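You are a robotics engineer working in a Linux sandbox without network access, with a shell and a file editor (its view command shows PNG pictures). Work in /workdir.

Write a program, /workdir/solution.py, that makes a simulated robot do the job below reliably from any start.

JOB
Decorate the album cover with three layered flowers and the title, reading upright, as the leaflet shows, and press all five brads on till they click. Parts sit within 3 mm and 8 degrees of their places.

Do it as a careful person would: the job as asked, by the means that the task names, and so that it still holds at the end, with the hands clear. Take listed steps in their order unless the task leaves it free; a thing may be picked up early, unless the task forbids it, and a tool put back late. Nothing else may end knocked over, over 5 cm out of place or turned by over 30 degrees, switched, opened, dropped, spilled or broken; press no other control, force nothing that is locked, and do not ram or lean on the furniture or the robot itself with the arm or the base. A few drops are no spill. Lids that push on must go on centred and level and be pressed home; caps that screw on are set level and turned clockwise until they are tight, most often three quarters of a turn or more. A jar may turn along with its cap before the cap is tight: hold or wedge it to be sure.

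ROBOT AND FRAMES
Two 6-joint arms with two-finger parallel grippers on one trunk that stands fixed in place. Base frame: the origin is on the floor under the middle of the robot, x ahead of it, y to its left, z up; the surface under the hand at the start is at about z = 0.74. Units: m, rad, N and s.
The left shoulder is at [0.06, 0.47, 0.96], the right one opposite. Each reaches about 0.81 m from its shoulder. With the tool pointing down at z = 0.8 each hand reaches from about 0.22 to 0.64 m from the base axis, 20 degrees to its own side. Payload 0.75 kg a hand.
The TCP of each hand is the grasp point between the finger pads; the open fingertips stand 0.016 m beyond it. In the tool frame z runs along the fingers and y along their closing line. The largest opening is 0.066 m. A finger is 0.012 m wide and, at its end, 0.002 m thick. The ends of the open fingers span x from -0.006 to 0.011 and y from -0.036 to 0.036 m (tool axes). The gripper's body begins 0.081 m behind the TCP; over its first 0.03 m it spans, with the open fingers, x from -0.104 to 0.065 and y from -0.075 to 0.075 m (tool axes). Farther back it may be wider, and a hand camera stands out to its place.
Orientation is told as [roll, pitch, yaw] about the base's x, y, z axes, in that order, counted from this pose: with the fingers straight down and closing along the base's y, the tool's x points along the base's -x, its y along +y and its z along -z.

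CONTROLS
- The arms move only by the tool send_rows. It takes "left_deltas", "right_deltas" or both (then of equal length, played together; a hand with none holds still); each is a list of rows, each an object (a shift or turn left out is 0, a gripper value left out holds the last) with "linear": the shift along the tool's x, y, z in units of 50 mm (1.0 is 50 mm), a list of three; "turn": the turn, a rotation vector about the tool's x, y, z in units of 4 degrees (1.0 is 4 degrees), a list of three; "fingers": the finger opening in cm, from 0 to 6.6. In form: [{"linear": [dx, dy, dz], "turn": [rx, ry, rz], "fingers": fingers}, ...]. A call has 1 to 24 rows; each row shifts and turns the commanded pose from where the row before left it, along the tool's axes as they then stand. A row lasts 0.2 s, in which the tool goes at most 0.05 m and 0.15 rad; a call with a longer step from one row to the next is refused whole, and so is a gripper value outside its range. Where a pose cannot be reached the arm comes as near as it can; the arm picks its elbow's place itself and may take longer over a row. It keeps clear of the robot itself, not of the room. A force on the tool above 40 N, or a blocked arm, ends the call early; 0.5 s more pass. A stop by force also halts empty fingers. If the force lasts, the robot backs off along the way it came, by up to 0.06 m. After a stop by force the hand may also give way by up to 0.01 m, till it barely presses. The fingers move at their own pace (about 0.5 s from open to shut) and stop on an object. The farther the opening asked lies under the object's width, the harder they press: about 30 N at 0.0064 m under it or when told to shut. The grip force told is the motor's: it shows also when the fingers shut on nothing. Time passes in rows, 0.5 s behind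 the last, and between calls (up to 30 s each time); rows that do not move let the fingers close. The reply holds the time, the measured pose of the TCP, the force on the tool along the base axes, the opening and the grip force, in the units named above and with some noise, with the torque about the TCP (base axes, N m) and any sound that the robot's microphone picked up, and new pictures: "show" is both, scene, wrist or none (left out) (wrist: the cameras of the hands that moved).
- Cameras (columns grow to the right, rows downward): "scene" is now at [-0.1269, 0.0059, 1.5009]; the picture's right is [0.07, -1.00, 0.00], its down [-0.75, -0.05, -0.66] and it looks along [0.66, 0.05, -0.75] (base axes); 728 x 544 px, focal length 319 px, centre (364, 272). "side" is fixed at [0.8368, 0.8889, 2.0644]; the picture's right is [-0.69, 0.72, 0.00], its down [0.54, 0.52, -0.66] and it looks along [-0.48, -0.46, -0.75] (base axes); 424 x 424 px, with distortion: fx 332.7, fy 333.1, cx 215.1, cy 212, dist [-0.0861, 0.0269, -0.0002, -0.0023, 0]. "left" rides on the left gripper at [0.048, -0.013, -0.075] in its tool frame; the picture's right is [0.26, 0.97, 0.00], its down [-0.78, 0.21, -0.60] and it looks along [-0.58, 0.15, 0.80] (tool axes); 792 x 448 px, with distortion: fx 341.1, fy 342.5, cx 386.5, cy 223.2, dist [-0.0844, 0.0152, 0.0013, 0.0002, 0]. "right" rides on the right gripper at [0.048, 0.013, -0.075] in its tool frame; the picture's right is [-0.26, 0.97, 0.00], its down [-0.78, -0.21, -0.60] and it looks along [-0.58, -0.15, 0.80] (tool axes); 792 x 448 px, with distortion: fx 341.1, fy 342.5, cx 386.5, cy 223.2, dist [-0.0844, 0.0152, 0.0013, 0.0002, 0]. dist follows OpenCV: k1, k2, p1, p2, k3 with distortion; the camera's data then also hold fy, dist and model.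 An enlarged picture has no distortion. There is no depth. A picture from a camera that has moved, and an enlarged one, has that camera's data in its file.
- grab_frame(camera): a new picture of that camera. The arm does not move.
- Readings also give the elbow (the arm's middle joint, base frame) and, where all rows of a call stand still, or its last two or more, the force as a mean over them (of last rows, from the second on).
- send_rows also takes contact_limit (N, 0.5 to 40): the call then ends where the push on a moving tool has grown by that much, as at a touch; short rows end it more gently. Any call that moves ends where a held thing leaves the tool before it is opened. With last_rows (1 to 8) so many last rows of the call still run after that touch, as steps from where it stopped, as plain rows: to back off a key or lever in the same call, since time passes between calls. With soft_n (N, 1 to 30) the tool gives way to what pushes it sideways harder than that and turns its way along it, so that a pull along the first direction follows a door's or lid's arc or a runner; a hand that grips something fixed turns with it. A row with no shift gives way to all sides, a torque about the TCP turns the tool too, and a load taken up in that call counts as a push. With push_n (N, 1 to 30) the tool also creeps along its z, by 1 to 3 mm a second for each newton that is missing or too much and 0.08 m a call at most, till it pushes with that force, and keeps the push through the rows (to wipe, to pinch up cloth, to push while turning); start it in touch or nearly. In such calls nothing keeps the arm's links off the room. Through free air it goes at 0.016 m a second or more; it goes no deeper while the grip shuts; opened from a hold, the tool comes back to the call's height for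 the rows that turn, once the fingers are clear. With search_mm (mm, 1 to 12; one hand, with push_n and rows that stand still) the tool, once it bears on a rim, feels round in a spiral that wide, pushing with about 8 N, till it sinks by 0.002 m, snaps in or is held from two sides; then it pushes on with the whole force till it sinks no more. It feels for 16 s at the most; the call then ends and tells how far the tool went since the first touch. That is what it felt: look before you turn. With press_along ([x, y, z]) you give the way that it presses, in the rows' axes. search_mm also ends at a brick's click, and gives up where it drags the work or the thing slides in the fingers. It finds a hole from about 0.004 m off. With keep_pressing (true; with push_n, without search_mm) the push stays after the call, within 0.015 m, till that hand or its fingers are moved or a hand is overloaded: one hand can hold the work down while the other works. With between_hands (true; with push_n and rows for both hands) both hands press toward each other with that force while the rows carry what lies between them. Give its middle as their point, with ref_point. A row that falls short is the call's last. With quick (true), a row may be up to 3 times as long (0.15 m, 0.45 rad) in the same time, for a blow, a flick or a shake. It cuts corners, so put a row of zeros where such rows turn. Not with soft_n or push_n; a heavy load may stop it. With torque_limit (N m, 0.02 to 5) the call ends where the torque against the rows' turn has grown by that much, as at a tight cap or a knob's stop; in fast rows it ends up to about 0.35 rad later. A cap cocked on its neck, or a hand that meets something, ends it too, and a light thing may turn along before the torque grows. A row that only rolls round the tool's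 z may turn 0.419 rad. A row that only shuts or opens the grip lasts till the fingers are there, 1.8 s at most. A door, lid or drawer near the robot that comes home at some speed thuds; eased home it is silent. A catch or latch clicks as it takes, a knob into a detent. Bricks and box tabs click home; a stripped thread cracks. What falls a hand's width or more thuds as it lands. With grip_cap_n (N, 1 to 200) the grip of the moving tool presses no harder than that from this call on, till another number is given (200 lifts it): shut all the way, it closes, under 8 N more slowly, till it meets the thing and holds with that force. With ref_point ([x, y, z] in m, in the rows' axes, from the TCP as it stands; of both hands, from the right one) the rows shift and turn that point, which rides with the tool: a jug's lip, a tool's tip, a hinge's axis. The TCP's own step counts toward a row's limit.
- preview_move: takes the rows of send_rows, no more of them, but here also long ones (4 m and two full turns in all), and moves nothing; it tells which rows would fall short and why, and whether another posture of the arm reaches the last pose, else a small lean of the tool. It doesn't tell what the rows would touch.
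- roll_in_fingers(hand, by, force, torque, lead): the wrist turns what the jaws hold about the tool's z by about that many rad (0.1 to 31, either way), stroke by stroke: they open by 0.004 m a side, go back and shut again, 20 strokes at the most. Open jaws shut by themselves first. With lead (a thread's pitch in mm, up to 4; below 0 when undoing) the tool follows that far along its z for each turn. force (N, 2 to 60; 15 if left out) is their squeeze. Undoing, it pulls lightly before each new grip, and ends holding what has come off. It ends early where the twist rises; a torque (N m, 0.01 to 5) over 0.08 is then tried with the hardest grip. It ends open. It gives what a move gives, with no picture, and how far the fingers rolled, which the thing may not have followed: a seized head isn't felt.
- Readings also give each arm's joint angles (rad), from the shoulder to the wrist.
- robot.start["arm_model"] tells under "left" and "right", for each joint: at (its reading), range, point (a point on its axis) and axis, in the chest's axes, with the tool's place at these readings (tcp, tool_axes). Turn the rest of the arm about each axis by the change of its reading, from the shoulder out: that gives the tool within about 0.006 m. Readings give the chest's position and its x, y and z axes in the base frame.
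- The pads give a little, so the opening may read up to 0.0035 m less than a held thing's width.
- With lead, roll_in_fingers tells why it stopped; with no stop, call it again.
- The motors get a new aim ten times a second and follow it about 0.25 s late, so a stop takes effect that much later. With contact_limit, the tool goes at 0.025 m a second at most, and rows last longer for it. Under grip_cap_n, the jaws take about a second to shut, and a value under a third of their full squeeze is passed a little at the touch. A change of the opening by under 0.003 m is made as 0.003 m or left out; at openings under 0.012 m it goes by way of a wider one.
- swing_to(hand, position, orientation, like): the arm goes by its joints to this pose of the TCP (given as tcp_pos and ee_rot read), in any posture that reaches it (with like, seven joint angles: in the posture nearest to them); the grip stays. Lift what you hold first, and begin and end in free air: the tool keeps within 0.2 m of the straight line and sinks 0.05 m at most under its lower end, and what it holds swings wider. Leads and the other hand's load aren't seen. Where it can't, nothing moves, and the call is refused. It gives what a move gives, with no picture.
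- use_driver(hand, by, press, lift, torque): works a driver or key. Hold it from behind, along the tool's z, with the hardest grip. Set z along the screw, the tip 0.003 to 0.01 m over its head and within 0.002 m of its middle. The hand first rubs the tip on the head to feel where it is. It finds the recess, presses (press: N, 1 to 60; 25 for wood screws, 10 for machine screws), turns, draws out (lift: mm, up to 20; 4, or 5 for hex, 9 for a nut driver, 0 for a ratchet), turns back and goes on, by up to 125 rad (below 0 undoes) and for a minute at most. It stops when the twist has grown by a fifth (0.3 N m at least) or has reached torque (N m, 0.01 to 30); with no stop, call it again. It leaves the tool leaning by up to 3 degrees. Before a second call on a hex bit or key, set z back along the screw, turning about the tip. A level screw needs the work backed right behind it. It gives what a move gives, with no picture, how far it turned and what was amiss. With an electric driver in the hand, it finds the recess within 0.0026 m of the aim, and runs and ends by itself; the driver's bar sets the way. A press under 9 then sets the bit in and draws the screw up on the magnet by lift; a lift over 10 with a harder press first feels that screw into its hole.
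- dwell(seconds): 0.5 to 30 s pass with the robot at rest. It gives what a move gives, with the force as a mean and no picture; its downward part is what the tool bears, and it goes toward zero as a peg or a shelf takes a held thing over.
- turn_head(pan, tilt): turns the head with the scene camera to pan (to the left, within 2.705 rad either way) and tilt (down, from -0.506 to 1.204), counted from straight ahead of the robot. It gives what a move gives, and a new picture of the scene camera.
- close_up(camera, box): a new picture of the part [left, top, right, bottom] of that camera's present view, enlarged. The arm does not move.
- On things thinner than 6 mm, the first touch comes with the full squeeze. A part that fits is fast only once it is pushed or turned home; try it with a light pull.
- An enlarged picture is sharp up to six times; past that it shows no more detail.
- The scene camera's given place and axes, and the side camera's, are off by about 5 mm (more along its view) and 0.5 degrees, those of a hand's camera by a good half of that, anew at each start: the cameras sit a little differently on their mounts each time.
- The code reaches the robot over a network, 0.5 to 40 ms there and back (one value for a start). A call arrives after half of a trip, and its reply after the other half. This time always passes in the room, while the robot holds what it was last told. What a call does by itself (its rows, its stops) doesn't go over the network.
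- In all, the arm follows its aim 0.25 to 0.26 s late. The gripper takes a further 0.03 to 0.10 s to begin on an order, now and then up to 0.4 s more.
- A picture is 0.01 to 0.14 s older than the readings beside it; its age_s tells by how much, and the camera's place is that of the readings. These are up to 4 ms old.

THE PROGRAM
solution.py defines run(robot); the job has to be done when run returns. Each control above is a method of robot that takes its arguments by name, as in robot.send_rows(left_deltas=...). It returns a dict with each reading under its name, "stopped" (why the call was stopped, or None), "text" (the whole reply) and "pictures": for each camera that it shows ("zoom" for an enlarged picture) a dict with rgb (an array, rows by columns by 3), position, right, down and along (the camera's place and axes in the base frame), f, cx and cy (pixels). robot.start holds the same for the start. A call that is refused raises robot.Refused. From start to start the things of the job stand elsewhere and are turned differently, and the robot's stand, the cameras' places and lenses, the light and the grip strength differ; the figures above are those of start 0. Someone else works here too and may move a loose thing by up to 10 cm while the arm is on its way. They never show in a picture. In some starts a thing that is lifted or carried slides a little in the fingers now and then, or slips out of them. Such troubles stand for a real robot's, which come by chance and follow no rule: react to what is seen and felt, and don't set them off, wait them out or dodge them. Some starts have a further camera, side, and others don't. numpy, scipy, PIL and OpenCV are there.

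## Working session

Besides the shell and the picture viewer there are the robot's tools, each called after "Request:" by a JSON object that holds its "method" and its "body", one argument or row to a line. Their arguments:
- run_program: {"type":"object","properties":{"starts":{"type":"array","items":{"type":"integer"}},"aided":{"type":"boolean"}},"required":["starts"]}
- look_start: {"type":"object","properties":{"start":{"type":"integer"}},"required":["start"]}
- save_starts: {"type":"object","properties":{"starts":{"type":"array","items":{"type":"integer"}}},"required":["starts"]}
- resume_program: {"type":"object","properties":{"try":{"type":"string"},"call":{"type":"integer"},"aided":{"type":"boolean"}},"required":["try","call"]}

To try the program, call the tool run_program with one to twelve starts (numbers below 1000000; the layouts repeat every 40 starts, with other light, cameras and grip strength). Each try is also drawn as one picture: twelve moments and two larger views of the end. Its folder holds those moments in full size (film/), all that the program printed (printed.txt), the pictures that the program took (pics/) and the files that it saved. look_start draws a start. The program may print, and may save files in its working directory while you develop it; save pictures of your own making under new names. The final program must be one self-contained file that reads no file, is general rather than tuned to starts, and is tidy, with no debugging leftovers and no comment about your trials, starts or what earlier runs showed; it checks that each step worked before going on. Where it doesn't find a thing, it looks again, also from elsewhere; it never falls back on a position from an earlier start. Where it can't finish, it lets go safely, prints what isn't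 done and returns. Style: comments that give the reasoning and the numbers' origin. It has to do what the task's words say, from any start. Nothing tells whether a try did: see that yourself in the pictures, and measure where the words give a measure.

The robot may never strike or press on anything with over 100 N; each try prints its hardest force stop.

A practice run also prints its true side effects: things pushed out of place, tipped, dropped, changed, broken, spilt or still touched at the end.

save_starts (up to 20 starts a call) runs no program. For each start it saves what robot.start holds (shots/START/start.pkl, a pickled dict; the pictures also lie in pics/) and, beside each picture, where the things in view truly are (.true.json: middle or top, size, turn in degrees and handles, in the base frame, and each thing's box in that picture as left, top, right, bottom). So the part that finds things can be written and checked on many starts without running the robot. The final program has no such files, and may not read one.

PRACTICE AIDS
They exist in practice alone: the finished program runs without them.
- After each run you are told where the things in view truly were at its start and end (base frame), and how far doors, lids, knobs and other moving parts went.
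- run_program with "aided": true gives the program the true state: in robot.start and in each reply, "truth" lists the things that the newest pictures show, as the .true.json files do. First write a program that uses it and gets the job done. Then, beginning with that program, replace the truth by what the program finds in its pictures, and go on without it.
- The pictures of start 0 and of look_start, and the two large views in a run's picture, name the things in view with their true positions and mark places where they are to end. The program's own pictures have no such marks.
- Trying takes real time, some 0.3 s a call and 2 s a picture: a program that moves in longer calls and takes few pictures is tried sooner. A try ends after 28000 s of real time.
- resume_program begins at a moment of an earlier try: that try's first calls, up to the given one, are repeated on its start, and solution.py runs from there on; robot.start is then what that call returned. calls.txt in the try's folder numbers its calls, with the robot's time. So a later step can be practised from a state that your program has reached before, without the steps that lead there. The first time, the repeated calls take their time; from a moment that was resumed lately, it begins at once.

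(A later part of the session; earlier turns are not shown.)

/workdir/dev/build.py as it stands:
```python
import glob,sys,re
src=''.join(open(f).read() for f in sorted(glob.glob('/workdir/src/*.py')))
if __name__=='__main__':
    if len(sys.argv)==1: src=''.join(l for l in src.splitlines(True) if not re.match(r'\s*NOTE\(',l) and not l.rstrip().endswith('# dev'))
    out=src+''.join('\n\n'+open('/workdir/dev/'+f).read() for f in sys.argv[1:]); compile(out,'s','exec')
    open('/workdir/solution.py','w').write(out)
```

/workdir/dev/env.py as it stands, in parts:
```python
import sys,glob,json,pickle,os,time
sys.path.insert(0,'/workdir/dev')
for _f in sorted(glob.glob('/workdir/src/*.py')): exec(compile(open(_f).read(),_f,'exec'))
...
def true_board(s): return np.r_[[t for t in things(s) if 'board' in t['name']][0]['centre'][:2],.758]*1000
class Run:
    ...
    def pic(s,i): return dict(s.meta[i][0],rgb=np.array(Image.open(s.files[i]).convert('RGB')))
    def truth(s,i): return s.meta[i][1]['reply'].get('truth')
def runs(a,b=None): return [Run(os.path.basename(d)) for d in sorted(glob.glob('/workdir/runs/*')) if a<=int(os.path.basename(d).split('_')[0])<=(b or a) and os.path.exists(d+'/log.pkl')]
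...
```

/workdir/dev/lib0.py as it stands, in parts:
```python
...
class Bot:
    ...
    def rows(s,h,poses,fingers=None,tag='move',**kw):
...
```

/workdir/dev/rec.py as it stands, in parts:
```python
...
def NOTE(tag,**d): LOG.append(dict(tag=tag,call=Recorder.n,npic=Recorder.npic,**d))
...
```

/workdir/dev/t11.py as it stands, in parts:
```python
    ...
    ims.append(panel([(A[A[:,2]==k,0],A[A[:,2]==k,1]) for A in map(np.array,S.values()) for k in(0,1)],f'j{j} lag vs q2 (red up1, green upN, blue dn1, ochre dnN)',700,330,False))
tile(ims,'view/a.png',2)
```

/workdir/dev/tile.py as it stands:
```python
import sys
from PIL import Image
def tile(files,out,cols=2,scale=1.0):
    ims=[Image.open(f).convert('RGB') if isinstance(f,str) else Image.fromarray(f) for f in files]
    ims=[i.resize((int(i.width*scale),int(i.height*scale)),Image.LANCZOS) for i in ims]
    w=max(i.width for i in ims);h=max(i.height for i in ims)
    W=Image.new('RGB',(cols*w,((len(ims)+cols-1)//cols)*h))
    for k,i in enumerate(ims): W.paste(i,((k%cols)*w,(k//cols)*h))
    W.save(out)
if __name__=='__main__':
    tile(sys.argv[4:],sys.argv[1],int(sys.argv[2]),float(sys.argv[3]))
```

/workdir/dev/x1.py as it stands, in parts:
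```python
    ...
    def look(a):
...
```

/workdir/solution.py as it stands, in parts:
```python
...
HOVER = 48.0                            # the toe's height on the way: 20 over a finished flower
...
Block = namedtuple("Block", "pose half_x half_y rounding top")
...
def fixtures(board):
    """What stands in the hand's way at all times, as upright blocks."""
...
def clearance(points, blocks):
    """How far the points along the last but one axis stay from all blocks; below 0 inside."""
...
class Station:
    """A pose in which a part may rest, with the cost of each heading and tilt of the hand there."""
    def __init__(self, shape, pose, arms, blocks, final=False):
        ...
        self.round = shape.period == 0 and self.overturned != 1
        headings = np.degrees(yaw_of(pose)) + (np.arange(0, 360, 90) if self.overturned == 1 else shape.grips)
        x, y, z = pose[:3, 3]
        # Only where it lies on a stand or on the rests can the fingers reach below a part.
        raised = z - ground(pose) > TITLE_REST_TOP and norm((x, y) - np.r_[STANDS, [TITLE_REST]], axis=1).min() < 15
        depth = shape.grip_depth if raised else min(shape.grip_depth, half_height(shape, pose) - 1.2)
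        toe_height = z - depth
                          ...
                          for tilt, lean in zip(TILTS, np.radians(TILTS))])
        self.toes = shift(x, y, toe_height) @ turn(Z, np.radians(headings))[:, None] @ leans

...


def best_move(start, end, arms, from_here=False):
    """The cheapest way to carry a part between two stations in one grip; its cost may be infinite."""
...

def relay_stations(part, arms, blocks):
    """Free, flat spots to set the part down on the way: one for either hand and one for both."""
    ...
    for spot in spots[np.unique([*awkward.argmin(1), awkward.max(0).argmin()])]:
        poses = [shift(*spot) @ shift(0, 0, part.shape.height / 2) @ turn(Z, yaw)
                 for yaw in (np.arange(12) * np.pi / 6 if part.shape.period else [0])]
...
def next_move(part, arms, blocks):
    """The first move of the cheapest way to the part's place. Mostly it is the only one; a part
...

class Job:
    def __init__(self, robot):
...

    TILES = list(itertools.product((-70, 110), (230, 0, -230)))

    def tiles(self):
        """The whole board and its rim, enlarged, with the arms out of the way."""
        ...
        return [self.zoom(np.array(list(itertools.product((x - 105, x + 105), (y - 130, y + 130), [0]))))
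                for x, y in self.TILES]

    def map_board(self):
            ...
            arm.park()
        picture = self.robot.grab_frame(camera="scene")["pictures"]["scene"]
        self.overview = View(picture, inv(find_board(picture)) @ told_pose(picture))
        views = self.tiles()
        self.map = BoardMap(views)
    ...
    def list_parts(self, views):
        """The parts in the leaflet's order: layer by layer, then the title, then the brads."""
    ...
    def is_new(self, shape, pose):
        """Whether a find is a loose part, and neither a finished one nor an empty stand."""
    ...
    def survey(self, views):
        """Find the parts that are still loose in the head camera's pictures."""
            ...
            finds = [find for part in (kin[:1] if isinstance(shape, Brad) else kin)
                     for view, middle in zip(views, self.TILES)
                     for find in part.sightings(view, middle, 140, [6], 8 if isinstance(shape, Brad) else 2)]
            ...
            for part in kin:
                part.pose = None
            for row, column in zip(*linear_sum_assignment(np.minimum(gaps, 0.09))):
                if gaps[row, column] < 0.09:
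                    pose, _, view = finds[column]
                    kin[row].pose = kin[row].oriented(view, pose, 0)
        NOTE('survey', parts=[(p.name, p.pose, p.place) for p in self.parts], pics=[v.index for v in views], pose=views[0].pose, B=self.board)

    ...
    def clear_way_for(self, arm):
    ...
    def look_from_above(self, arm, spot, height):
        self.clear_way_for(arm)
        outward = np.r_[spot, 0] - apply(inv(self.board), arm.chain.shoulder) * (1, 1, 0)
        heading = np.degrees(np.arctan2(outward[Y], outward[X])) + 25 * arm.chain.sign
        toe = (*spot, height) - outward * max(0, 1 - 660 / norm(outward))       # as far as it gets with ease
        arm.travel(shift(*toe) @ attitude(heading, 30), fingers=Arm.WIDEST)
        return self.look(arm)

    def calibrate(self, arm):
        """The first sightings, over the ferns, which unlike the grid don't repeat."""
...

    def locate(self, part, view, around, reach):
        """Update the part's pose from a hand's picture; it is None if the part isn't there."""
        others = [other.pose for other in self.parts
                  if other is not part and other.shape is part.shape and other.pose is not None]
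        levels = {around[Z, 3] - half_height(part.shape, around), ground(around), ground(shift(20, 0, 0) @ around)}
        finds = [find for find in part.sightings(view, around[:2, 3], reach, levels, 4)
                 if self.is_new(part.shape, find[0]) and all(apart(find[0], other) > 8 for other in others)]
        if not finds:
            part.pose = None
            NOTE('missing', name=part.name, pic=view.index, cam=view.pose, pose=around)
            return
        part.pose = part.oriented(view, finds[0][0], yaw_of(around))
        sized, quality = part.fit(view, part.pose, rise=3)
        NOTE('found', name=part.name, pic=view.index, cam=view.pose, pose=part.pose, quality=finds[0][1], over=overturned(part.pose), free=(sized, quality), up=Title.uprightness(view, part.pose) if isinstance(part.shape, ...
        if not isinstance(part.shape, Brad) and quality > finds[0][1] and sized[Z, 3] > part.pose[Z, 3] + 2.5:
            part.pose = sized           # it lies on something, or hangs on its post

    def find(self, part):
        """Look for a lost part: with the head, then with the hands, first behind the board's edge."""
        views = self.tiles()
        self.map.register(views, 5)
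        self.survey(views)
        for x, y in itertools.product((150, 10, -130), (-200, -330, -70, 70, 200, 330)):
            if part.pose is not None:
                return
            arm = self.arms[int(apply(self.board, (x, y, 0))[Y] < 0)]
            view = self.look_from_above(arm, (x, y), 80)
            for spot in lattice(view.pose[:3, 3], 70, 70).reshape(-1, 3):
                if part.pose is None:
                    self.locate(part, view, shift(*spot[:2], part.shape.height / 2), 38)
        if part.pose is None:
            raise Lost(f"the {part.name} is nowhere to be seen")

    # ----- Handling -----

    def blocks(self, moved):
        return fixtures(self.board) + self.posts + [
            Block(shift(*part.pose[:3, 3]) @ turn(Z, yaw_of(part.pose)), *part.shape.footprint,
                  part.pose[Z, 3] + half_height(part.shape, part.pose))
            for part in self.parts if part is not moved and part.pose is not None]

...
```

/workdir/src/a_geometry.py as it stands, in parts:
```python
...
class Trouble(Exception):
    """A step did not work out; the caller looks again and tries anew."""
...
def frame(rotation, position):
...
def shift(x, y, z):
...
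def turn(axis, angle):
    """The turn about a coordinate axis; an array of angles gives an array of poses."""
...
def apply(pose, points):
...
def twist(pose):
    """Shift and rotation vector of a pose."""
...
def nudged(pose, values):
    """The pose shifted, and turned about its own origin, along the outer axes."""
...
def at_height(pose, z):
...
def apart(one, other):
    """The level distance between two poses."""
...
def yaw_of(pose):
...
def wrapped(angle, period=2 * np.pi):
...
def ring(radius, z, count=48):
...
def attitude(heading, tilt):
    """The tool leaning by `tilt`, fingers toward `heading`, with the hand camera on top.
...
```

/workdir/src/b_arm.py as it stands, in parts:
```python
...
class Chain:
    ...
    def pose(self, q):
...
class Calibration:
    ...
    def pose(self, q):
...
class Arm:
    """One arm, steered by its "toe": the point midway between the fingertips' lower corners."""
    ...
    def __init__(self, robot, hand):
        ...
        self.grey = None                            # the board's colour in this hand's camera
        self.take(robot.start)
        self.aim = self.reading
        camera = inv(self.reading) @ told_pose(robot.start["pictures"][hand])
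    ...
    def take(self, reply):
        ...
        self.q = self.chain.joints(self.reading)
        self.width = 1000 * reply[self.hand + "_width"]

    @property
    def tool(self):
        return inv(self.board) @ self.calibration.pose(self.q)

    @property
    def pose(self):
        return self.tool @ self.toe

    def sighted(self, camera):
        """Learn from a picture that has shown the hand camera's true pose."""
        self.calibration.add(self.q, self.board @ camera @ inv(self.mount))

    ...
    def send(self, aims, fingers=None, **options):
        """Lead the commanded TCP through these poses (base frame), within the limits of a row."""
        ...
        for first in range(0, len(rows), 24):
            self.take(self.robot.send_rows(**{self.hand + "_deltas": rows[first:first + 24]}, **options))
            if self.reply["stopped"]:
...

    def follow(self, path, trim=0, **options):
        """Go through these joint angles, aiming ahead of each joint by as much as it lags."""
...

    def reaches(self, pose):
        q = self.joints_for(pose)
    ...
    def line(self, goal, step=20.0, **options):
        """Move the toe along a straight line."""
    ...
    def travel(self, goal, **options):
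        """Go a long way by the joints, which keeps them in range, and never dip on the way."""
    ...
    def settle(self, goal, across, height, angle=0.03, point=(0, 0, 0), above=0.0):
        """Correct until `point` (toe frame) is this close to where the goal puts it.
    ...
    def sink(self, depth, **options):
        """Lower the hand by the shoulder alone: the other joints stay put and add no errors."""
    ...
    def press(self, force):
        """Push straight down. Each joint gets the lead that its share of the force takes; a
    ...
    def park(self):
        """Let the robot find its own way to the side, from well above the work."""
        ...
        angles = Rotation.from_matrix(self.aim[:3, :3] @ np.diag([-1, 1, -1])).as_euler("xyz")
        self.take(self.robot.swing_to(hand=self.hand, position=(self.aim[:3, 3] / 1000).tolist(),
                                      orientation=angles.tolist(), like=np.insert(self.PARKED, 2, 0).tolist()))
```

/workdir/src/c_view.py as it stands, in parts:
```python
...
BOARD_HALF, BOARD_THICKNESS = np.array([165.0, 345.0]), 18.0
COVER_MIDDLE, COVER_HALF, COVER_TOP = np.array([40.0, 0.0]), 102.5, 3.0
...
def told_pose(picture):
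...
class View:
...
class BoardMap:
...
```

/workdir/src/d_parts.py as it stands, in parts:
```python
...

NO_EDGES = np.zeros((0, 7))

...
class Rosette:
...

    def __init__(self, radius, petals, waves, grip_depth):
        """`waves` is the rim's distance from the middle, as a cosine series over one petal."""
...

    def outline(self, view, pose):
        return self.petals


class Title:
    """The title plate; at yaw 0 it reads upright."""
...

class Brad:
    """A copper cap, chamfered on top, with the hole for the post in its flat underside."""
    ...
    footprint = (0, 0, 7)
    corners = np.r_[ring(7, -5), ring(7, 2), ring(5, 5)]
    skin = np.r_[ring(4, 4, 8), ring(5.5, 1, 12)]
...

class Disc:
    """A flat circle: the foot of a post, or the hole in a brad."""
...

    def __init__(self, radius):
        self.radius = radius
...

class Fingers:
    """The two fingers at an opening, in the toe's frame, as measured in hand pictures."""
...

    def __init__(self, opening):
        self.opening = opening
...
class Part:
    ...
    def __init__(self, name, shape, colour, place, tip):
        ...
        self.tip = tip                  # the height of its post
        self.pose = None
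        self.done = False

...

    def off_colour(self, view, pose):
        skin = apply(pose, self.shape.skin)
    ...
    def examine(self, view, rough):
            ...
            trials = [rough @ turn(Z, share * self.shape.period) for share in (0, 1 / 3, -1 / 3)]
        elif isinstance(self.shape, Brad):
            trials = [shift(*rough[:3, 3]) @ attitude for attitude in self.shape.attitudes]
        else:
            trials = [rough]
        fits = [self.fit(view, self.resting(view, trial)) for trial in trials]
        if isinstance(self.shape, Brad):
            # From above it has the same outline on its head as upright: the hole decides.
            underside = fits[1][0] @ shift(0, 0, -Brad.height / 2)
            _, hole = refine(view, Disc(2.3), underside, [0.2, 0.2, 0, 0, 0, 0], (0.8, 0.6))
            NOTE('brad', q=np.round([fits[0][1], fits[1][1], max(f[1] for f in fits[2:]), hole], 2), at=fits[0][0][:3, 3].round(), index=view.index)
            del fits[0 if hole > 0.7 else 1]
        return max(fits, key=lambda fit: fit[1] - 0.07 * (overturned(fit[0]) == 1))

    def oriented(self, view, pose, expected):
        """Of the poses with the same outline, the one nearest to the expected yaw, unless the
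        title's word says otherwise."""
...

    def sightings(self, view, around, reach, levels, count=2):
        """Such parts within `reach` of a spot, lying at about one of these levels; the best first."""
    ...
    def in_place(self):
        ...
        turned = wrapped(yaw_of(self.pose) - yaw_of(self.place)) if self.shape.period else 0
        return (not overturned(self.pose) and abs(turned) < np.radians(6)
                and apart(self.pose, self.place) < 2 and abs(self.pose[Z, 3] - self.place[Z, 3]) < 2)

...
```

```bash
cd /workdir; cat > /tmp/c.py <<'E'
import sys; sys.path.insert(0,'/workdir/dev')
from env import *
ims=[]
import random
random.seed(1)
for r in runs(10,13):
    seen=0
    cams={d.get('index',d.get('pic')):d['cam'] for d in r.log if 'cam' in d}
    items=[]
    for i,cam in cams.items():
        if i is None or not r.truth(i): continue
        v=None
        for t in r.truth(i):
            if 'brad' in t['name'] and 'centre' in t:
                v=v or View(r.pic(i),cam); p=np.array(t['centre'])*1000-true_board(r.start)
                ray=p-cam[:3,3]
                if norm(ray[:2])<-.55*ray[2] and v.off_centre(p)<.9: items.append((v,p,t['tilt'],i))
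    random.shuffle(items)
    for v,p,tilt,i in [x for x in items if x[2]>100][:4]+[x for x in items if x[2]<10][:2]:
        c=v.project(p); g=np.stack(np.meshgrid(np.arange(160),np.arange(160)),-1); im=v.at((g-80)/3+c).astype(np.uint8); cv2.putText(im,f'{r.start} {i} t{tilt}',(3,12),0,.42,(255,255,255)); ims.append(im)
print(len(ims)); tile(ims[:45],'view/a.png',9)
E
python /tmp/c.py
```

```text
7
```

View /workdir/view/a.png

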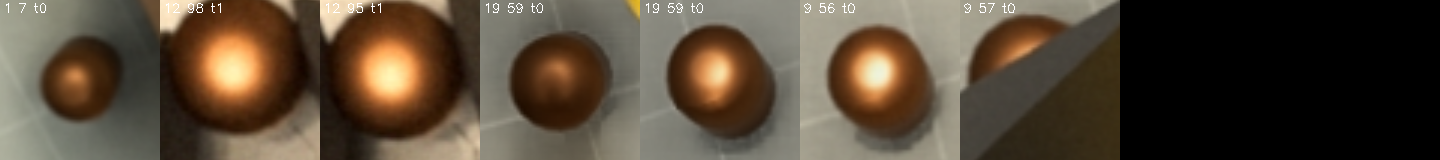

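```bash
cd /workdir; cat > /tmp/c.py <<'E'
import sys; sys.path.insert(0,'/workdir/dev')
from env import *
ims=[]
for r in runs(3,12):
    if r.start not in (0,21,25,11): continue
    for i,(p,d) in enumerate(r.meta):
        if 'dist' not in p or not r.truth(i) or i>=len(r.files): continue
        for t in r.truth(i):
            if 'brad' in t['name'] and 'centre' in t and t['tilt']>60:
                v=View(dict(p,rgb=np.zeros((448,792,3))),told_pose(p)); c=np.array(t['centre'])*1000; ray=c-v.pose[:3,3]
                if norm(ray[:2])<-.9*ray[2] and norm(ray)<260 and v.off_centre(c)<.95:
                    v=View(r.pic(i),told_pose(p)); g=np.stack(np.meshgrid(np.arange(280),np.arange(280)),-1); im=v.at((g-140)/2.5+v.project(c)).astype(np.uint8); cv2.putText(im,f'{r.dir[-11:]} {i} t{t["tilt"]}',(3,12),0,.42,(255,0,0)); ims.append(im)
print(len(ims)); tile(ims[-15:],'view/a.png',5)
E
python /tmp/c.py
```

```text
1
```

View /workdir/view/a.png

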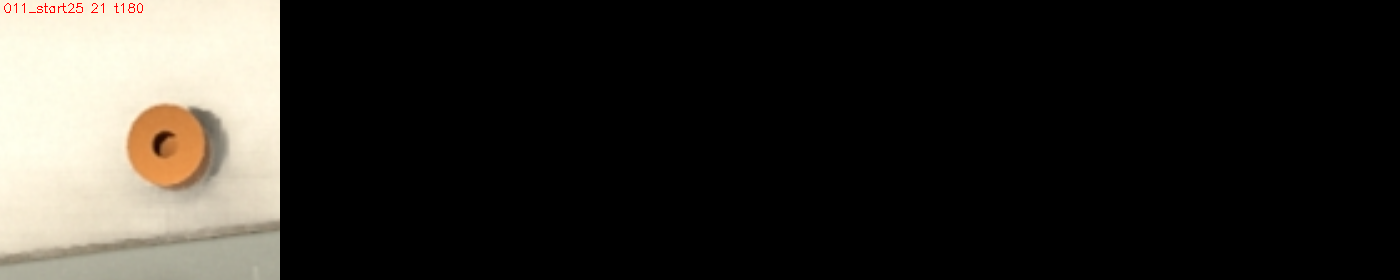

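```bash
cd /workdir; python - <<'E'
import pickle
log=pickle.load(open('runs/013_start12/log.pkl','rb'))
for d in log:
    if d['tag']=='call' and 'heard' in d['reply']['text']:
        print(d['call'],[l for l in d['reply']['text'].split('\n') if 'heard' in l],{k:v for k,v in d['reply'].items() if 'hear' in k or 'sound' in k})
print([k for k in log[-3]['reply']] if 'reply' in log[-3] else [k for k in log[-2]['reply']])
E
python dev/tl.py 013_start12 377 399 -f | grep -v look | cut -c1-200;  python dev/tl.py 013_start12 340 350 -f | cut -c1-200
```

```text
393 ['heard: snap'] {'heard': 'snap'}
['stopped', 'text', 'time_s', 'left_tcp_pos', 'left_ee_rot', 'left_force', 'left_wrist_torque', 'left_width', 'left_gripper_force', 'left_joint angles', 'left_elbow', 'right_tcp_pos', 'right_ee_rot', 'right_force', 'right_wrist_torque', 'right_width', 'right_gripper_force', 'right_joint angles', 'right_elbow', "right joints allow a turn about the tool's z of", 'chest position', 'chest axes', 'head pan, tilt', 'stops so far', 'stopped in row 9 (right hand)', 'truth', 'pictures']
377 gripped  pic 91 pose[  27.9 -302.8    5.1   -0. ] quality 0.64 free z3.3 q0.75 before[  27.3 -304.2    2.   -79.5] toe[  28.3 -304.4    2.1  -79.7] take[  27.9 -304.5    2.2  -80. ] width 12.70 TR
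378 sink 4 [  30.8 -304.9    8.2] step [  0 -14   0   0   0   0] miss [ 0  1 -3 -4  5  5] lag [  0 -48  -2   4  -6  -5] w 12.7
379 line 2 [  32.1 -305.4   48.7] step [  0 -86  -2 -27  70  60] miss [  0   3 -10  -4   8   2] lag [  1 -50  -4   1  -5   2] w 12.7
380 travel 12 [87.1 44.4 50.4] step [ 708  297 -575 -284 -487 1531] miss [ 3 -9  9  4  0 -5] lag [  0   3 -30  -7  -2   9] w 12.7
381 held  pic 92 pose[ 88.3  46.5  53.4 -39.7] quality 0.60 free z52.1 q0.64 change [ 0.1 -0.1  0.  -0. ] width 12.70 off[-2.   1.5 30.4] TRUE[88. 46. 54.] 54.0 t0
382 line 4 [86.  43.8 30. ] step [ -3  33   0  10 -32 -13] miss [ 1  2 -1  5 16 -6] lag [ -4  -7  -5  -3 -17   2] w 12.7
383 held  pic 93 pose[ 86.8  45.1  33.1 -39.5] quality 0.67 free z31.7 q0.75 change [ 0. -0. -0.  0.] width 12.70 off[-3.5  0.1 10.1] TRUE[86. 44. 33.] 54.0 t1
384 settle 1 [89.2 44.2 29. ] step [  1   0  19   3 -49  -2] miss [ -1  -2  -1   7   6 -10] lag [  3 -27  -1  -5  -8   6] w 12.7
385 settle 1 [88.5 44.4 26.9] step [  1   0   8   0 -17   4] miss [ 1  1  0 -1  6  3] lag [  2 -29   0  -1 -10   4] w 12.7
386 settle 1 [90.5 45.1 28. ] step [ 0  0  0 -6 -7  4] miss [ 0  1 -2  3 -2  1] lag [  0 -30  -8  -8  -4   6] w 12.7
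387 settle 1 [89.8 44.3 27.4] step [ 0  0  0 -4  4  1] miss [ 0 -1  3  1 -3  1] lag [  0 -28 -13  -7   5   5] w 12.7
388 sink 4 [88.5 44.  22.5] step [ 0 13  0  0  0  0] miss [-1 -4 -1  8  2 -4] lag [ 1 -1 -9 -9  0  4] w 12.7
389 sink 4 [88.8 43.2 20.3] step [0 9 0 0 0 0] miss [ -3  -6   3  12  -5 -13] lag [  3   0 -14 -12   7  13] w 12.7
389 sunk  above[ 90.5  45.6  30.4 -40.6] pose[ 89.6  44.6  23.3 -40.5] tip 27.00 off[-0.7 -0.5  0.3]
390 held  pic 94 pose[ 89.6  45.   23.2 -40.4] quality 0.66 free z21.7 q0.75 change [-0. -0.  0. -0.] width 12.70 off[-0.7 -0.1  0.2] TRUE[89. 44. 24.] 53.0 t1
391 press 8 [88.8 43.5 19.9] step [ 1 17 10 -3  4 -1] miss [ -3 -18  -7  12  -7 -13] lag [  6  12   6 -15  12  11] w 12.7
391 press  force 6 clicked False read [5.0, 1.9, 10.8]
392 held  pic 95 pose[ 89.5  44.9  23.  -40.1] quality 0.67 free z21.6 q0.76 change [-0.1  0.  -0.   0. ] width 12.70 off[-0.8 -0.2  0. ] TRUE[89. 44. 23.] 53.0 t1
393   TEXT heard: snap
393 press 8 [89.1 43.2 19.2] step [ 2 35 20 -6  9 -1] miss [ -4 -35 -15  15 -16 -18] lag [  7  30  14 -18  21  14] w 12.7
393 press  force 12 clicked False read [10.4, 7.3, 11.7]
394 held  pic 96 pose[ 90.   45.2  21.9 -39.8] quality 0.65 free z19.4 q0.80 change [-0.3  0.7 -0.  -0. ] width 12.50 off[-0.3  0.1 -1.1] TRUE[89. 44. 22.] 47.0 t1
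395 press 8 [88.6 42.4 17.5] step [ 3 52 30 -9 13 -2] miss [ -4 -53 -22  17 -20 -10] lag [  7  48  22 -20  25   6] w 12.5
395 press  force 18 clicked False read [10.3, 7.5, 18.8]
396 held  pic 97 pose[ 89.2  46.6  16.5 -39.7] quality 0.68 free z18.9 q0.77 change [-2.   1.9 -4.  -0. ] width 12.50 off[-1.1  1.5 -6.5] TRUE[89. 44. 22.] 44.0 t1
397 press 8 [88.8 42.2 17.3] step [  5  69  41 -12  17  -2] miss [ -5 -71 -34  18 -27  -6] lag [  8  66  33 -21  31   2] w 12.5
397 press  force 24 clicked False read [14.9, 10.1, 27.6]
398 held  pic 98 pose[ 89.1  46.7  16.3 -39.7] quality 0.65 free z19.4 q0.77 change [-2.1  2.1 -4.   0. ] width 12.50 off[-1.1  1.6 -6.7] TRUE[89. 44. 22.] 43.0 t1
399   TEXT stops so far: 1, the hardest at 40 N | stopped in row 9 (right hand): the force on the tool passed its limit at 40 N (the readings are from after the stop); the commanded pose is now the me
399 press 8 [88.5 42.8 17.2] step [  6  87  51 -15  22  -3] miss [ -6 -89 -41  30 -35 -13] lag [0 0 0 0 0 0] w 12.5
340 look  hand right index 85 jump [ 0.2 -1.   0.9]
340 gripped  pic 85 pose[ 131.8 -191.1    6.1   -0. ] quality 0.49 free z-0.0 q0.64 before[ 131.3 -191.7    2.4  -99.6] toe[ 132.2 -192.8    3.5  -99.7] take[ 132.  -192.     2.2 -100. ] width 12.70 T
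341 sink 4 [ 135.1 -192.2    9.9] step [  0 -11   0   0   0   0] miss [  0   4 -10  -3   8  -2] lag [  0 -56   3   3  -8   2] w 12.7
342 line 2 [ 135.6 -191.9   47.2] step [  0 -74   2 -35  50  62] miss [  1   7 -13  -7   9   7] lag [ -1 -60   3   4  -6  -3] w 12.7
343 travel 12 [  31.  -300.7   47.3] step [  389    10   102 -1486   522   882] miss [ 0  2 -7  8 -1 -4] lag [  3  -7   9 -11   4   8] w 12.7
344 line 4 [  31.6 -301.1   17. ] step [ -1  66  -6 -10 -41  40] miss [ 0  1 -8  5  2 -3] lag [-2 -6 -7 -8 -6  7] w 12.7
345 sink 4 [  29.5 -301.7   10.7] step [ 0 14  0  0  0  0] miss [ 1  0 -1  1 -2  0] lag [-1 -5 -5 -2  1  0] w 12.7
346 sink 4 [  29.6 -301.7   10.3] step [ 0 15  0  0  0  0] miss [ 0 -9 -6 -1  6 -1] lag [ 0  4  0  1 -7  1] w 12.7
348 sink 4 [  33.  -299.6   17.4] step [  0 -15   0   0   0   0] miss [ 0 -1 -3  3  1 -5] lag [  0 -51  -3  -3  -1   5] w 22.6
349 line 2 [  34.5 -297.7   48.3] step [  0 -65  12   2  41 -35] miss [ 0 -1 -6  6 -4 -5] lag [  1 -51   8  -4   7   1] w 22.6
350 travel 12 [  29.4 -299.2   47.9] step [ -446  -501   774  1531 -1150  -501] miss [  1   1  -4 -17   9  15] lag [ -4 -40   9  19 -14 -19] w 65.8
```

```bash
cd /workdir; python - <<'E'
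def edit(p,*pairs):
    s=open(p).read()
    for old,new in pairs:
        if isinstance(old,tuple): old=s[s.index(old[0]):s.index(old[1],s.index(old[0]))]
        assert s.count(old)==1,(p,old,s.count(old))
        s=s.replace(old,new)
    open(p,'w').write(s)
open('dev/ed.py','w').write('''def edit(p,*pairs):
    p='/workdir/src/'+p if '/' not in p else p
    s=open(p).read()
    for old,new in pairs:
        if isinstance(old,tuple): old=s[s.index(old[0]):s.index(old[1],s.index(old[0])) if old[1] else None]
        assert s.count(old)==1,(p,old,s.count(old))
        s=s.replace(old,new)
    open(p,'w').write(s)
''')
E
cat > /tmp/e.py <<'E'
import sys; sys.path.insert(0,'/workdir/dev')
from ed import edit
edit('b_arm.py',
("""        self.take(robot.start)
""","""        self.load = None                            # the held part's pose, in the toe's frame
        self.clicks = 0                             # how many have been heard during its moves
        self.take(robot.start)
"""),
("""        self.width = 1000 * reply[self.hand + "_width"]
""","""        self.width = 1000 * reply[self.hand + "_width"]
        self.clicks += any(sound in str(reply.get("heard")) for sound in ("click", "snap"))

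    def call(self, control, **arguments):
        try:
            self.take(control(**arguments))
            failure = self.reply["stopped"]
        except self.robot.Refused as refusal:
            failure = refusal
        if failure:
            self.aim = self.reading
            raise Trouble(f"the {self.hand} arm did not get through ({failure})")
"""),
("""    def sighted(self""","""    @property
    def carried(self):
        return self.pose @ self.load

    def sighted(self"""),
(("            self.take(self.robot.send_rows(","    def follow("),"""            self.call(self.robot.send_rows, **{self.hand + "_deltas": rows[first:first + 24]}, **options)

"""),
(("        self.take(self.robot.swing_to(",None),"""        self.call(self.robot.swing_to, hand=self.hand, position=(self.aim[:3, 3] / 1000).tolist(),
                  orientation=angles.tolist(), like=np.insert(self.PARKED, 2, 0).tolist())
"""),
("""    def reaches(self""","""    def facing(self, spot):
        \"\"\"The heading at which the hand gets to this spot most easily.\"\"\"
        outward = spot - apply(inv(self.board), self.chain.shoulder)[:2]
        return np.degrees(np.arctan2(outward[Y], outward[X])) + 25 * self.chain.sign

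    def reaches(self"""),
)
edit('d_parts.py',
(("NO_EDGES = ","    def __init__(self, radius, petals"),'''class Shape:
    """What the pictures and the hand need to know about a thing.

    For the pictures: its `outline`, its `inner` edges, where its colour shows (`skin`), the
    `attitudes` to search for and the `period` of the yaw at which it looks the same (0: round).
    For the hand: its `width` between the fingers, the headings at which they bear squarely
    (`grips`), how far under its middle they may reach (`grip_depth`) and how hard they `squeeze`.
    """

    height, period, inner, attitudes = 0.0, 0, np.zeros((0, 7)), [np.eye(4)]

    def forms(self):
        return [self]


class Rosette(Shape):
    """A paper flower with a hub; at yaw 0 a petal points to the right, as in the leaflet."""

    height, squeeze = 5.0, 10           # paper: a light grip
    grips = np.arange(18, 360, 36)
    inner = np.r_[loop(ring(6.18, 2.5, 20)), loop(ring(2.53, 2.5, 20))]     # hub and hole

'''),
(("class Title:","    def outline(self, view, pose):\n        return silhouette(view, pose, self.corners, 3)"),'''class Title(Shape):
    """The title plate; at yaw 0 it reads upright."""

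    height, width, radius, period = 4.0, 32.0, 50.0, np.pi
    grip_depth, squeeze = 2.5, 6        # it is soft
    grips = np.array([90, 270])
    attitudes = turn(Z, np.radians(np.arange(-90, 90, 5)))
    footprint = (16, 47, 0)
    skin = np.array(list(itertools.product((-12, 12), range(-42, 43, 12), [2])))

    def __init__(self, squash=1.0):
        self.corners = np.array(list(itertools.product((-15.9, 15.9), (-46.9, 46.9), (-2, 2)))) * (squash, 1, 1)
        self.inner = np.vstack([loop(ring(2.75, 2, 20) * (squash, 1, 1) + (0, y, 0)) for y in (-37, 37)])

    def forms(self):
        """A grip makes it narrower, and it takes a while to spring back."""
        return [Title(squash) for squash in (1, 0.975, 0.95, 0.925)]

'''),
("class Brad:","class Brad(Shape):"),
(("    corners = np.r_[ring(7, -5)","class Disc"),'''    corners = np.r_[ring(6.8, -4.8), ring(6.8, 1.5), ring(5.3, 4.8)]
    skin = np.r_[ring(4, 4, 8), ring(5.5, 1, 12)]

    def outline(self, view, pose):
        return silhouette(view, pose, self.corners, 1)

    @staticmethod
    def shows_hole(view, pose):
        """Whether the upper end is darker in the middle than outside; the shiny head is brighter."""
        middle, outside = (view.colours(pose[:3, 3] + ring(radius, 5))[:, 0] for radius in (1.7, 4.8))
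        return np.percentile(middle, 20) < 0.85 * np.percentile(outside, 35)


'''),
(("class Disc:","    def __init__(self, radius):"),'''class Disc(Shape):
    """A flat circle: the foot of a post."""

'''),
(("class Fingers:","    def __init__(self, opening)"),'''class Fingers(Shape):
    """The two fingers at an opening, in the toe's frame, as measured in hand pictures."""

'''),
(("        self.pose = None\n        self.done","    def off_colour"),'''        self.pose = None                # where it was last seen
        self.known = False              # whether it should still be there
        self.done = False

    def fit(self, view, pose, rise=0, lean=0):
        """The part's exact pose near this one, and how well it is met: 0 for the wrong colour.

        With `rise` its height is fitted too, by its size, and with `lean` its slope; both take
        a picture from nearby.
        """
        spread = [2, 2, rise, lean, lean, 0.1 if self.shape.period or overturned(pose) == 1 else 0]
        pose, quality, form = max(((*refine(view, form, pose, spread), form) for form in self.shape.forms()),
                                  key=lambda fit: fit[1])
        if self.off_colour(view, pose) > 0.1:
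            return pose, 0.0
        return pose, quality * coloured_share(view, form, self.colour, pose)

'''),
(("        if isinstance(self.shape, Brad):\n            # From above","    def oriented"),'''        if isinstance(self.shape, Brad):
            # From above it has the same outline on its head as upright: the hole decides.
            NOTE('brad', q=np.round([fits[0][1], fits[1][1], max(f[1] for f in fits[2:]), Brad.shows_hole(view, fits[1][0])], 2), at=fits[0][0][:3, 3].round(), index=view.index)
            del fits[0 if Brad.shows_hole(view, fits[1][0]) else 1]
        pose, quality = max(fits, key=lambda fit: fit[1] - 0.05 * (overturned(fit[0]) == 1))
        if self.shape.period and 0.05 < quality < 0.65:
            # A flat part that fits so badly may have fallen, and lean on something.
            trials = [nudged(view.slid(pose, ground(pose) + 2 + 20 * slope), np.r_[0, 0, 0, slope * axis])
                      for slope in (0.25, 0.5) for axis in ring(1, 0, 8)]
            leaning = max((self.fit(view, trial, 3, 0.1) for trial in trials), key=lambda fit: fit[1])
            if leaning[1] > quality + 0.15:
                return leaning
        return pose, quality

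'''),
("""        return (not overturned(self.pose) and abs(turned) < np.radians(6)
                and apart""","""        return (self.pose[Z, Z] > np.cos(np.radians(6)) and abs(turned) < np.radians(6)
                and apart"""),
)
edit('e_plan.py',
(("        headings = np.degrees(yaw_of(pose))","        # Only where it lies"),"""        x, y, z = pose[:3, 3]
        square = pose if shape.period else shift(x, y, z) @ turn(Z, yaw_of(pose))
        headings = np.arange(0, 360, 90) if self.overturned == 1 else shape.grips
"""),
("shift(x, y, toe_height) @ turn(Z","square @ shift(0, 0, -depth) @ turn(Z"),
(("def relay_stations","        poses = [shift(*spot)"),'''def free_spots(shape, arms, blocks):
    """Free, flat spots to set a part down: one that suits each hand, and one that suits them all."""
    spots = lattice((0, 0, 0), BOARD_HALF - 45, 10).reshape(-1, 3)
    spots[:, Z] = [ground(shift(*spot)) for spot in spots]
    room = np.minimum(clearance(spots[:, None], [block for block in blocks if block.top > COVER_TOP]),
                      abs(abs(spots[:, :2] - COVER_MIDDLE).max(1) - COVER_HALF) + 15)
    spots = spots[room >= min(shape.radius + 25, room.max())]
    distances = np.array([norm((apply(arm.board, spots) - arm.chain.shoulder)[:, :2], axis=1) for arm in arms])
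    awkward = abs(distances - 450)
    return spots[np.unique([*awkward.argmin(1), awkward.max(0).argmin()])]


def relay_stations(part, arms, blocks):
    """The ways in which the part may rest on its way."""
    stations = []
    for spot in free_spots(part.shape, arms, blocks):
'''),
)
edit('f_job.py',
(("class Job:","    def __init__"),'''# The middles of the head camera's enlarged pictures, each 210 by 260.
TILES = list(itertools.product((-70, 110), (230, 0, -230)))
# What the head camera cannot see is most likely right behind the board's far edge.
BLIND_SPOT = shift(BOARD_HALF[X], -200, 0)


class Job:
'''),
("""    TILES = list(itertools.product((-70, 110), (230, 0, -230)))

    def tiles""","    def tiles"),
("for x, y in self.TILES]","for x, y in TILES]"),
("zip(views, self.TILES)","zip(views, TILES)"),
(("        picture = self.robot.grab_frame","        views = self.tiles()"),'''        for pan, tilt in ((0, 0.9), (0.4, 0.9), (-0.4, 0.9), (0, 0.6)):
            picture = self.robot.turn_head(pan=pan, tilt=tilt)["pictures"]["scene"]
            rough = find_board(picture)
            if rough is not None:
                break
        else:
            raise Trouble("the album cover is not to be seen")
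        self.overview = View(picture, inv(rough) @ told_pose(picture))
'''),
("""                part.pose = None
            for row""","""                part.known = False
            for row"""),
("""kin[row].pose = kin[row].oriented(view, pose, 0)
""","""kin[row].seen_at(view, pose)
"""),
(("        self.clear_way_for(arm)\n        outward","    def calibrate"),'''        self.clear_way_for(arm)
        outward = spot - apply(inv(self.board), arm.chain.shoulder)[:2]
        toe = spot - outward * max(0, 1 - 660 / norm(outward))          # as far as it gets with ease
        arm.travel(shift(*toe, height) @ attitude(arm.facing(spot), 30), fingers=Arm.WIDEST)
        return self.look(arm)

'''),
(("    def locate(",None),'''    def locate(self, part, view, around, reach):
        """Look for the part near a pose, in a hand's picture. Tells whether it is there."""
        others = [other.pose for other in self.parts
                  if other is not part and other.shape is part.shape and other.known]
        levels = {around[Z, 3] - half_height(part.shape, around), ground(around), ground(shift(20, 0, 0) @ around)}
        finds = [find for find in part.sightings(view, around[:2, 3], reach, levels, 4)
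                 if self.is_new(part.shape, find[0]) and all(apart(find[0], other) > 8 for other in others)]
        part.known = False
        if finds:
            pose, quality, _ = finds[0]
            sized, better = part.fit(view, pose, rise=3)
            hangs = part.shape.period and better > quality and sized[Z, 3] > pose[Z, 3] + 2.5
            part.seen_at(view, sized if hangs else pose)
            NOTE('found', name=part.name, pic=view.index, cam=view.pose, pose=part.pose, quality=quality, lean=float(np.degrees(np.arccos(min(1, pose[Z, Z])))), free=(sized, better))
        else:  # dev
            NOTE('missing', name=part.name, pic=view.index, cam=view.pose, pose=around)
        return part.known

    def find(self, part):
        """Look for a lost part: with the head, then with the hands, from where it was last seen."""
        views = self.tiles()
        self.map.register(views, 5)
        self.survey(views)
        last = BLIND_SPOT if part.pose is None else part.pose
        spots = np.array(list(itertools.product((150, 10, -130), (-330, -200, -70, 70, 200, 330))))
        for spot in sorted(spots, key=lambda spot: norm(spot - last[:2, 3])):
            if not part.known:
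                view = self.look_from_above(self.arms[int(apply(self.board, (*spot, 0))[Y] < 0)], spot, 80)
                any(self.locate(part, view, shift(x, y, part.shape.height / 2), 38)
                    for x, y, _ in lattice(view.pose[:3, 3], 70, 70).reshape(-1, 3))
        return part.known

    # ----- Handling -----

    def blocks(self, moved):
        return fixtures(self.board) + self.posts + [
            Block(shift(*part.pose[:3, 3]) @ turn(Z, yaw_of(part.pose)), *part.shape.footprint,
                  part.pose[Z, 3] + half_height(part.shape, part.pose))
            for part in self.parts if part is not moved and part.known]

    def choose_brad(self, part):
        """The brads are all alike: give this post the one that is easiest to bring there."""
        def cost(brad):
            start = Station(brad.shape, brad.pose, self.arms, self.blocks(brad))
            return best_move(start, end, self.arms).cost, min(costs.min() for costs in start.costs.values())

        end = Station(part.shape, part.place, self.arms, self.blocks(None), final=True)
        loose = [brad for brad in self.parts if brad.shape is part.shape and brad.known and not brad.done]
        best = min(loose, key=cost, default=part)
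        part.pose, part.known, best.pose, best.known = best.pose, best.known, part.pose, part.known

    def approach(self, part):
        """Plan the part's next move and bring the hand over it. Gives that move, and the grip as
        the toe's pose in the part's frame."""
        for _ in range(4):
            planned = part.pose
            move = next_move(part, self.arms, self.blocks(part))
            NOTE('move', name=part.name, cost=move.cost, hand=move.arm.hand, take=move.take, put=move.put)
            self.clear_way_for(move.arm)
            move.arm.travel(at_height(move.take, HOVER), fingers=part.shape.width + 16)
            if not self.locate(part, self.look(move.arm), planned, 35):
                break
            change = twist(inv(planned) @ part.pose)
            if norm(change[:3]) < 3 and norm(change[3:]) < 0.15:
                return move, inv(planned) @ move.take
        raise Trouble(f"the {part.name} is no longer where it was seen")

    def pick(self, arm, part, grip):
        """Take the part under the hand and lift it."""
        take = part.pose @ grip
        up = part.pose[:3, Z] if part.shape.period else np.eye(3)[Z]
        clear = part.pose[Z, 3] + half_height(part.shape, part.pose) + 10 - take[Z, 3]
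        arm.line(shift(*clear * up) @ take, fingers=part.shape.width + 8)
        arm.settle(shift(*(clear - 3) * up) @ take, across=2, height=5)
        arm.line(shift(*2 * up) @ take, step=3)
        arm.settle(take, across=0.9, height=0.9)
        before = arm.pose
        view = self.look(arm, fingers=0, grip_cap_n=part.shape.squeeze)
        pose, quality = part.fit(view, shift(0, 0, max(0, arm.pose[Z, 3] - before[Z, 3])) @ part.pose)
        NOTE('gripped', name=part.name, pic=view.index, cam=view.pose, pose=pose, quality=quality, free=part.fit(view, pose, 3), before=before, toe=arm.pose, take=take, width=arm.width)
        if not part.held_at(arm.width):
            raise Trouble(f"the fingers have missed the {part.name}")
        arm.load = inv(arm.pose) @ pose
        self.lift(arm)

    def lift(self, arm):
        if arm.pose[Z, 3] < HOVER - 10:
            arm.sink(-6)
            arm.line(at_height(arm.pose, HOVER))

    def measure_load(self, arm, part):
        """Find the part in the fingers anew: it may have slid."""
        view = self.look(arm)
        expected = arm.carried
        rise = 0 if isinstance(part.shape, Brad) else 3
        pose, quality = part.fit(view, expected, rise)
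        if quality < 0.6:
            fits = [part.fit(view, rough @ turn(Z, angle), rise) for angle in (0, -0.2, 0.2)
                    for rough in search(view, part.shape, part.colour, [expected, shift(0, 0, -rise) @ expected], 12, 1)]
            pose, quality = max([(pose, quality)] + fits, key=lambda fit: fit[1])
        NOTE('held', name=part.name, pic=view.index, cam=view.pose, pose=pose, quality=quality, free=part.fit(view, pose, 3), change=twist(inv(expected) @ pose)[[0, 1, 2, 5]] * (1, 1, 1, 57.3), width=arm.width, place=part.place)
        if quality < 0.3 or not part.held_at(arm.width):
            raise Trouble(f"the {part.name} does not sit in the fingers as it should")
        arm.load = inv(arm.pose) @ pose

    def thread(self, arm, part):
        """Lower the held part's hole over the post's tip."""
        half = part.shape.height / 2
        on_tip = part.tip + half
        self.measure_load(arm, part)
        arm.line(at_height(part.goal(arm.carried), on_tip + 8) @ inv(arm.load), step=6)
        for _ in range(5):
            self.measure_load(arm, part)
            entry = at_height(part.goal(arm.carried), on_tip - 0.3) @ inv(arm.load)
            if not arm.reaches(entry):
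                break
            # The title has to meet two posts at once, so it may hardly be turned.
            arm.settle(entry, across=0.55, height=2.2, angle=0.012 if isinstance(part.shape, Title) else 0.03,
                       point=apply(arm.load, (0, 0, -half)), above=4)
            above = arm.carried  # dev
            arm.sink(arm.carried[Z, 3] - on_tip + 5)
            if arm.carried[Z, 3] > on_tip - 2:
                arm.sink(6)
            NOTE('sunk', name=part.name, above=above, pose=arm.carried, place=part.place, tip=on_tip)
            self.measure_load(arm, part)
            if arm.carried[Z, 3] < on_tip - 1.5 and apart(arm.carried, part.place) < 1.8:
                return
            arm.sink(-6)
        raise Trouble(f"the {part.name} does not go onto its post")

    def lay_down(self, arm, part):
        """Lead a threaded part down until the fingertips, which reach lower, near the layer below."""
        goal = at_height(part.place @ inv(arm.load), part.place[Z, 3] - part.shape.height / 2 + 2.5)
        if goal[Z, 3] < arm.pose[Z, 3] - 1.5:
            arm.line(goal, step=2)

    def press_home(self, arm, part):
        """Push a threaded brad harder step by step until it clicks; push fits take 6 to 24 N."""
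        for force in (10, 14, 18, 22, 26):
            if not arm.clicks:
                arm.press(force)
                NOTE('press', force=force, clicks=arm.clicks, read=arm.reply[arm.hand + '_force'], pose=arm.carried, place=part.place)
        arm.follow([arm.q])
        if not arm.clicks:
            raise Trouble(f"the {part.name} does not click")

    def set_down(self, arm, target):
        """Lower the load until it, or a fingertip, rests lightly on the board."""
        goal = target @ inv(arm.load)
        arm.line(shift(0, 0, 8) @ goal, step=8)
        for _ in range(6):
            height = arm.pose[Z, 3]
            arm.sink(6)
            if height - arm.pose[Z, 3] < 1.5 and arm.pose[Z, 3] < goal[Z, 3] + 8:
                return

    def let_go(self, arm):
        arm.load = None
        arm.send([arm.aim], fingers=arm.width + 10)
        self.lift(arm)

    def carry(self, part):
        """One move of a part, to its place or to a spot on the way there, and a look at the result."""
        move, grip = self.approach(part)
        arm = move.arm
        target = frame((move.put @ inv(grip))[:3, :3], move.station.pose[:3, 3])
        self.pick(arm, part, grip)
        arm.travel(at_height(target @ inv(arm.load), HOVER))
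        arm.clicks = 0
        if not move.station.final:
            self.set_down(arm, target)
        else:
            self.thread(arm, part)
            (self.press_home if isinstance(part.shape, Brad) else self.lay_down)(arm, part)
        self.let_go(arm)
        part.pose = target
        if move.put[Z, X] < 0:          # with the camera below, the hand sees too little
            view = self.look_from_above(arm, target[:2, 3], HOVER)
        else:
            view = self.look(arm)
        part.done = self.locate(part, view, target, 25) and move.station.final and part.in_place()

    def free_hands(self, part):
        """After a mishap: put what is still in the fingers on a free spot, and get clear."""
        for arm in self.arms:
            if arm.load is not None:
                part.pose = arm.carried
                if arm.width > 2:
                    self.lift(arm)
                    spot = free_spots(part.shape, [arm], self.blocks(part))[0]
                    toe = shift(*spot) @ attitude(arm.facing(spot[:2]), np.degrees(np.arcsin(arm.pose[Z, X])))
                    arm.travel(at_height(toe, HOVER))
                    part.pose = at_height(toe @ arm.load, spot[Z] + half_height(part.shape, part.pose))
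                    self.set_down(arm, part.pose)
                self.let_go(arm)
            elif arm.pose[Z, 3] < HOVER - 10:
                self.let_go(arm)

    def install(self, part):
        """Bring a part to its place; after each mishap it is looked for afresh."""
        if isinstance(part.shape, Brad):
            self.choose_brad(part)
        for _ in range(12):
            try:
                self.free_hands(part)
                if not part.known and not self.find(part):
                    break
                self.carry(part)
            except Trouble as trouble:
                print(f"Looking again: {trouble}.")
                NOTE('trouble', text=str(trouble))
                part.known = False
            if part.done:
                return
        self.free_hands(part)
        raise Trouble(f"the {part.name} could not be put in its place")

    def work(self):
        views = self.map_board()
        self.list_parts(views)
        self.survey(views)
        for arm in reversed(self.arms):
            self.calibrate(arm)
        for part in self.parts:
            self.install(part)


def run(robot):
    job = Job(robot)
    try:
        job.work()
    except Trouble as trouble:
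        print(f"Stopped: {trouble}.")
        print("Not done:", ", ".join(part.name for part in job.parts if not part.done) or "everything")
    for arm in job.arms:
        arm.park()
    job.tiles()  # dev
'''),
)
edit('d_parts.py',
(("    def oriented(","    def sightings"),'''    def seen_at(self, view, pose):
        """Keep a find. Of the poses with the same outline, take the one nearest to the last known
        yaw, unless the title's word says otherwise."""
        if self.shape.period:
            away = yaw_of(pose) - (0 if self.pose is None else yaw_of(self.pose))
            pose = pose @ turn(Z, wrapped(away, self.shape.period) - away)
        if isinstance(self.shape, Title) and Title.uprightness(view, pose) < -0.25:
            pose = pose @ turn(Z, np.pi)
        self.pose, self.known = pose, True

    def goal(self, pose):
        """Where to bring it from this pose: a brad may stay turned as it is."""
        return self.place if self.shape.period else self.place @ turn(Z, yaw_of(pose))

'''))
edit('f_job.py',("parts=[(p.name, p.pose, p.place)","parts=[(p.name, p.pose if p.known else None, p.place)"))
E
python /tmp/e.py; sed -i 's/J.TILES/TILES/' dev/t12.py; sed -i 's/        elif br: t=br.pop(); \(.*\)$/        elif br: t=br.pop(); \1\n        p.known=p.pose is not None/' dev/t10.py; python dev/build.py rec.py; python dev/t12.py 11 11 | cut -c1-250
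```

```text
15 29 up 0.58 small yellow rosette [-100.3 -250.    14.5    3.9] small teal rosette [ -10.2 -249.9   14.5    2.6] [ 163. -261.    5.]o0 [ 110. -192.    5.]o0 [ -63. -124.    7.]o1 [-156.  -81.    7.]o1 [-142. -234.    5.]o0
     [[0.57, 0.6, 0.71, 0.0], [0.67, 0.67, 0.73, 0.0], [0.68, 0.66, 0.72, 0.0], [0.67, 0.65, 0.7, 0.0], [0.74, 0.74, 0.77, 0.0], [0.76, 0.73, 0.77, 0.0]]
16 34 up 0.59 small teal rosette [ -10.2 -250.    14.5    2.9] [  45. -204.    5.]o0 [ -64. -212.    7.]o1 [  -7. -223.    5.]o0 [ 115. -130.    5.]o0 [-128. -314.    7.]o1
     [[0.66, 0.67, 0.72, 0.0], [0.64, 0.64, 0.7, 0.0], [0.68, 0.67, 0.72, 0.0], [0.7, 0.72, 0.73, 0.0], [0.69, 0.71, 0.71, 0.0], [0.71, 0.72, 0.73, 0.0], [0.7, 0.71, 0.72, 0.0], [0.68, 0.68, 0.72, 0.0]]
23 29 up 0.57 large white rosette [ 80.8 265.6  14.5  -0.6] small teal rosette [ -10.4 -249.9   14.5    3.6] [ -61. -189.    7.]o1 [ 104. -231.    5.]o0 [-146. -165.    7.]o1 [   2. -171.    7.]o1 [ 151. -277.    5.]o0
     [[0.64, 0.63, 0.69, 0.0], [0.63, 0.6, 0.68, 0.0], [0.67, 0.69, 0.7, 0.0], [0.69, 0.72, 0.74, 0.0], [0.7, 0.71, 0.74, 0.0], [0.64, 0.7, 0.71, 0.0]]
25 34 up 0.59 small teal rosette [ -10.2 -250.    14.5    3.8] [  57. -208.    5.]o0 [ -77. -221.    7.]o1 [ -90. -152.    5.]o0 [-143. -211.    7.]o1 [ 184. -175.  -11.]o1
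     [[0.58, 0.59, 0.69, 0.0], [0.66, 0.65, 0.74, 0.0], [0.66, 0.62, 0.7, 0.0], [0.93, 0.72, 0.92, 0.0], [0.69, 0.7, 0.72, 0.0], [0.5, 0.28, 0.5, 1.0]]
28 32 up 0.59 large white rosette [ 80.8 265.6  14.5  -0.7] small white rosette [  80.  -250.    14.5   -2.6] small teal rosette [ -10.2 -249.9   14.5    3.5] [ 141. -273.    5.]o0 [  67. -128.    5.]o0 [  -4. -135.    7.]o1 [ 125. -147.    5.]o0 MIS
     [[0.69, 0.74, 0.76, 0.0], [0.7, 0.71, 0.72, 0.0], [0.79, 0.77, 0.79, 0.0], [0.75, 0.73, 0.76, 0.0], [0.72, 0.73, 0.75, 0.0], [0.71, 0.72, 0.73, 0.0], [0.69, 0.69, 0.71, 0.0]]
31 28 up 0.6 small yellow rosette [-100.3 -250.    14.5    3.6] small teal rosette [  -9.9 -250.    14.5    2.7] [  94. -221.    5.]o0 [  -1. -139.    5.]o0 [ -47. -202.    5.]o0 [-162.  -61.    5.]o0 [-156. -231.    7.]o1
     [[0.7, 0.72, 0.71, 0.0], [0.67, 0.61, 0.65, 0.0], [0.68, 0.65, 0.73, 0.0], [0.67, 0.68, 0.67, 0.0], [0.71, 0.72, 0.71, 0.0], [0.74, 0.74, 0.76, 0.0], [0.69, 0.7, 0.7, 0.0]]
```

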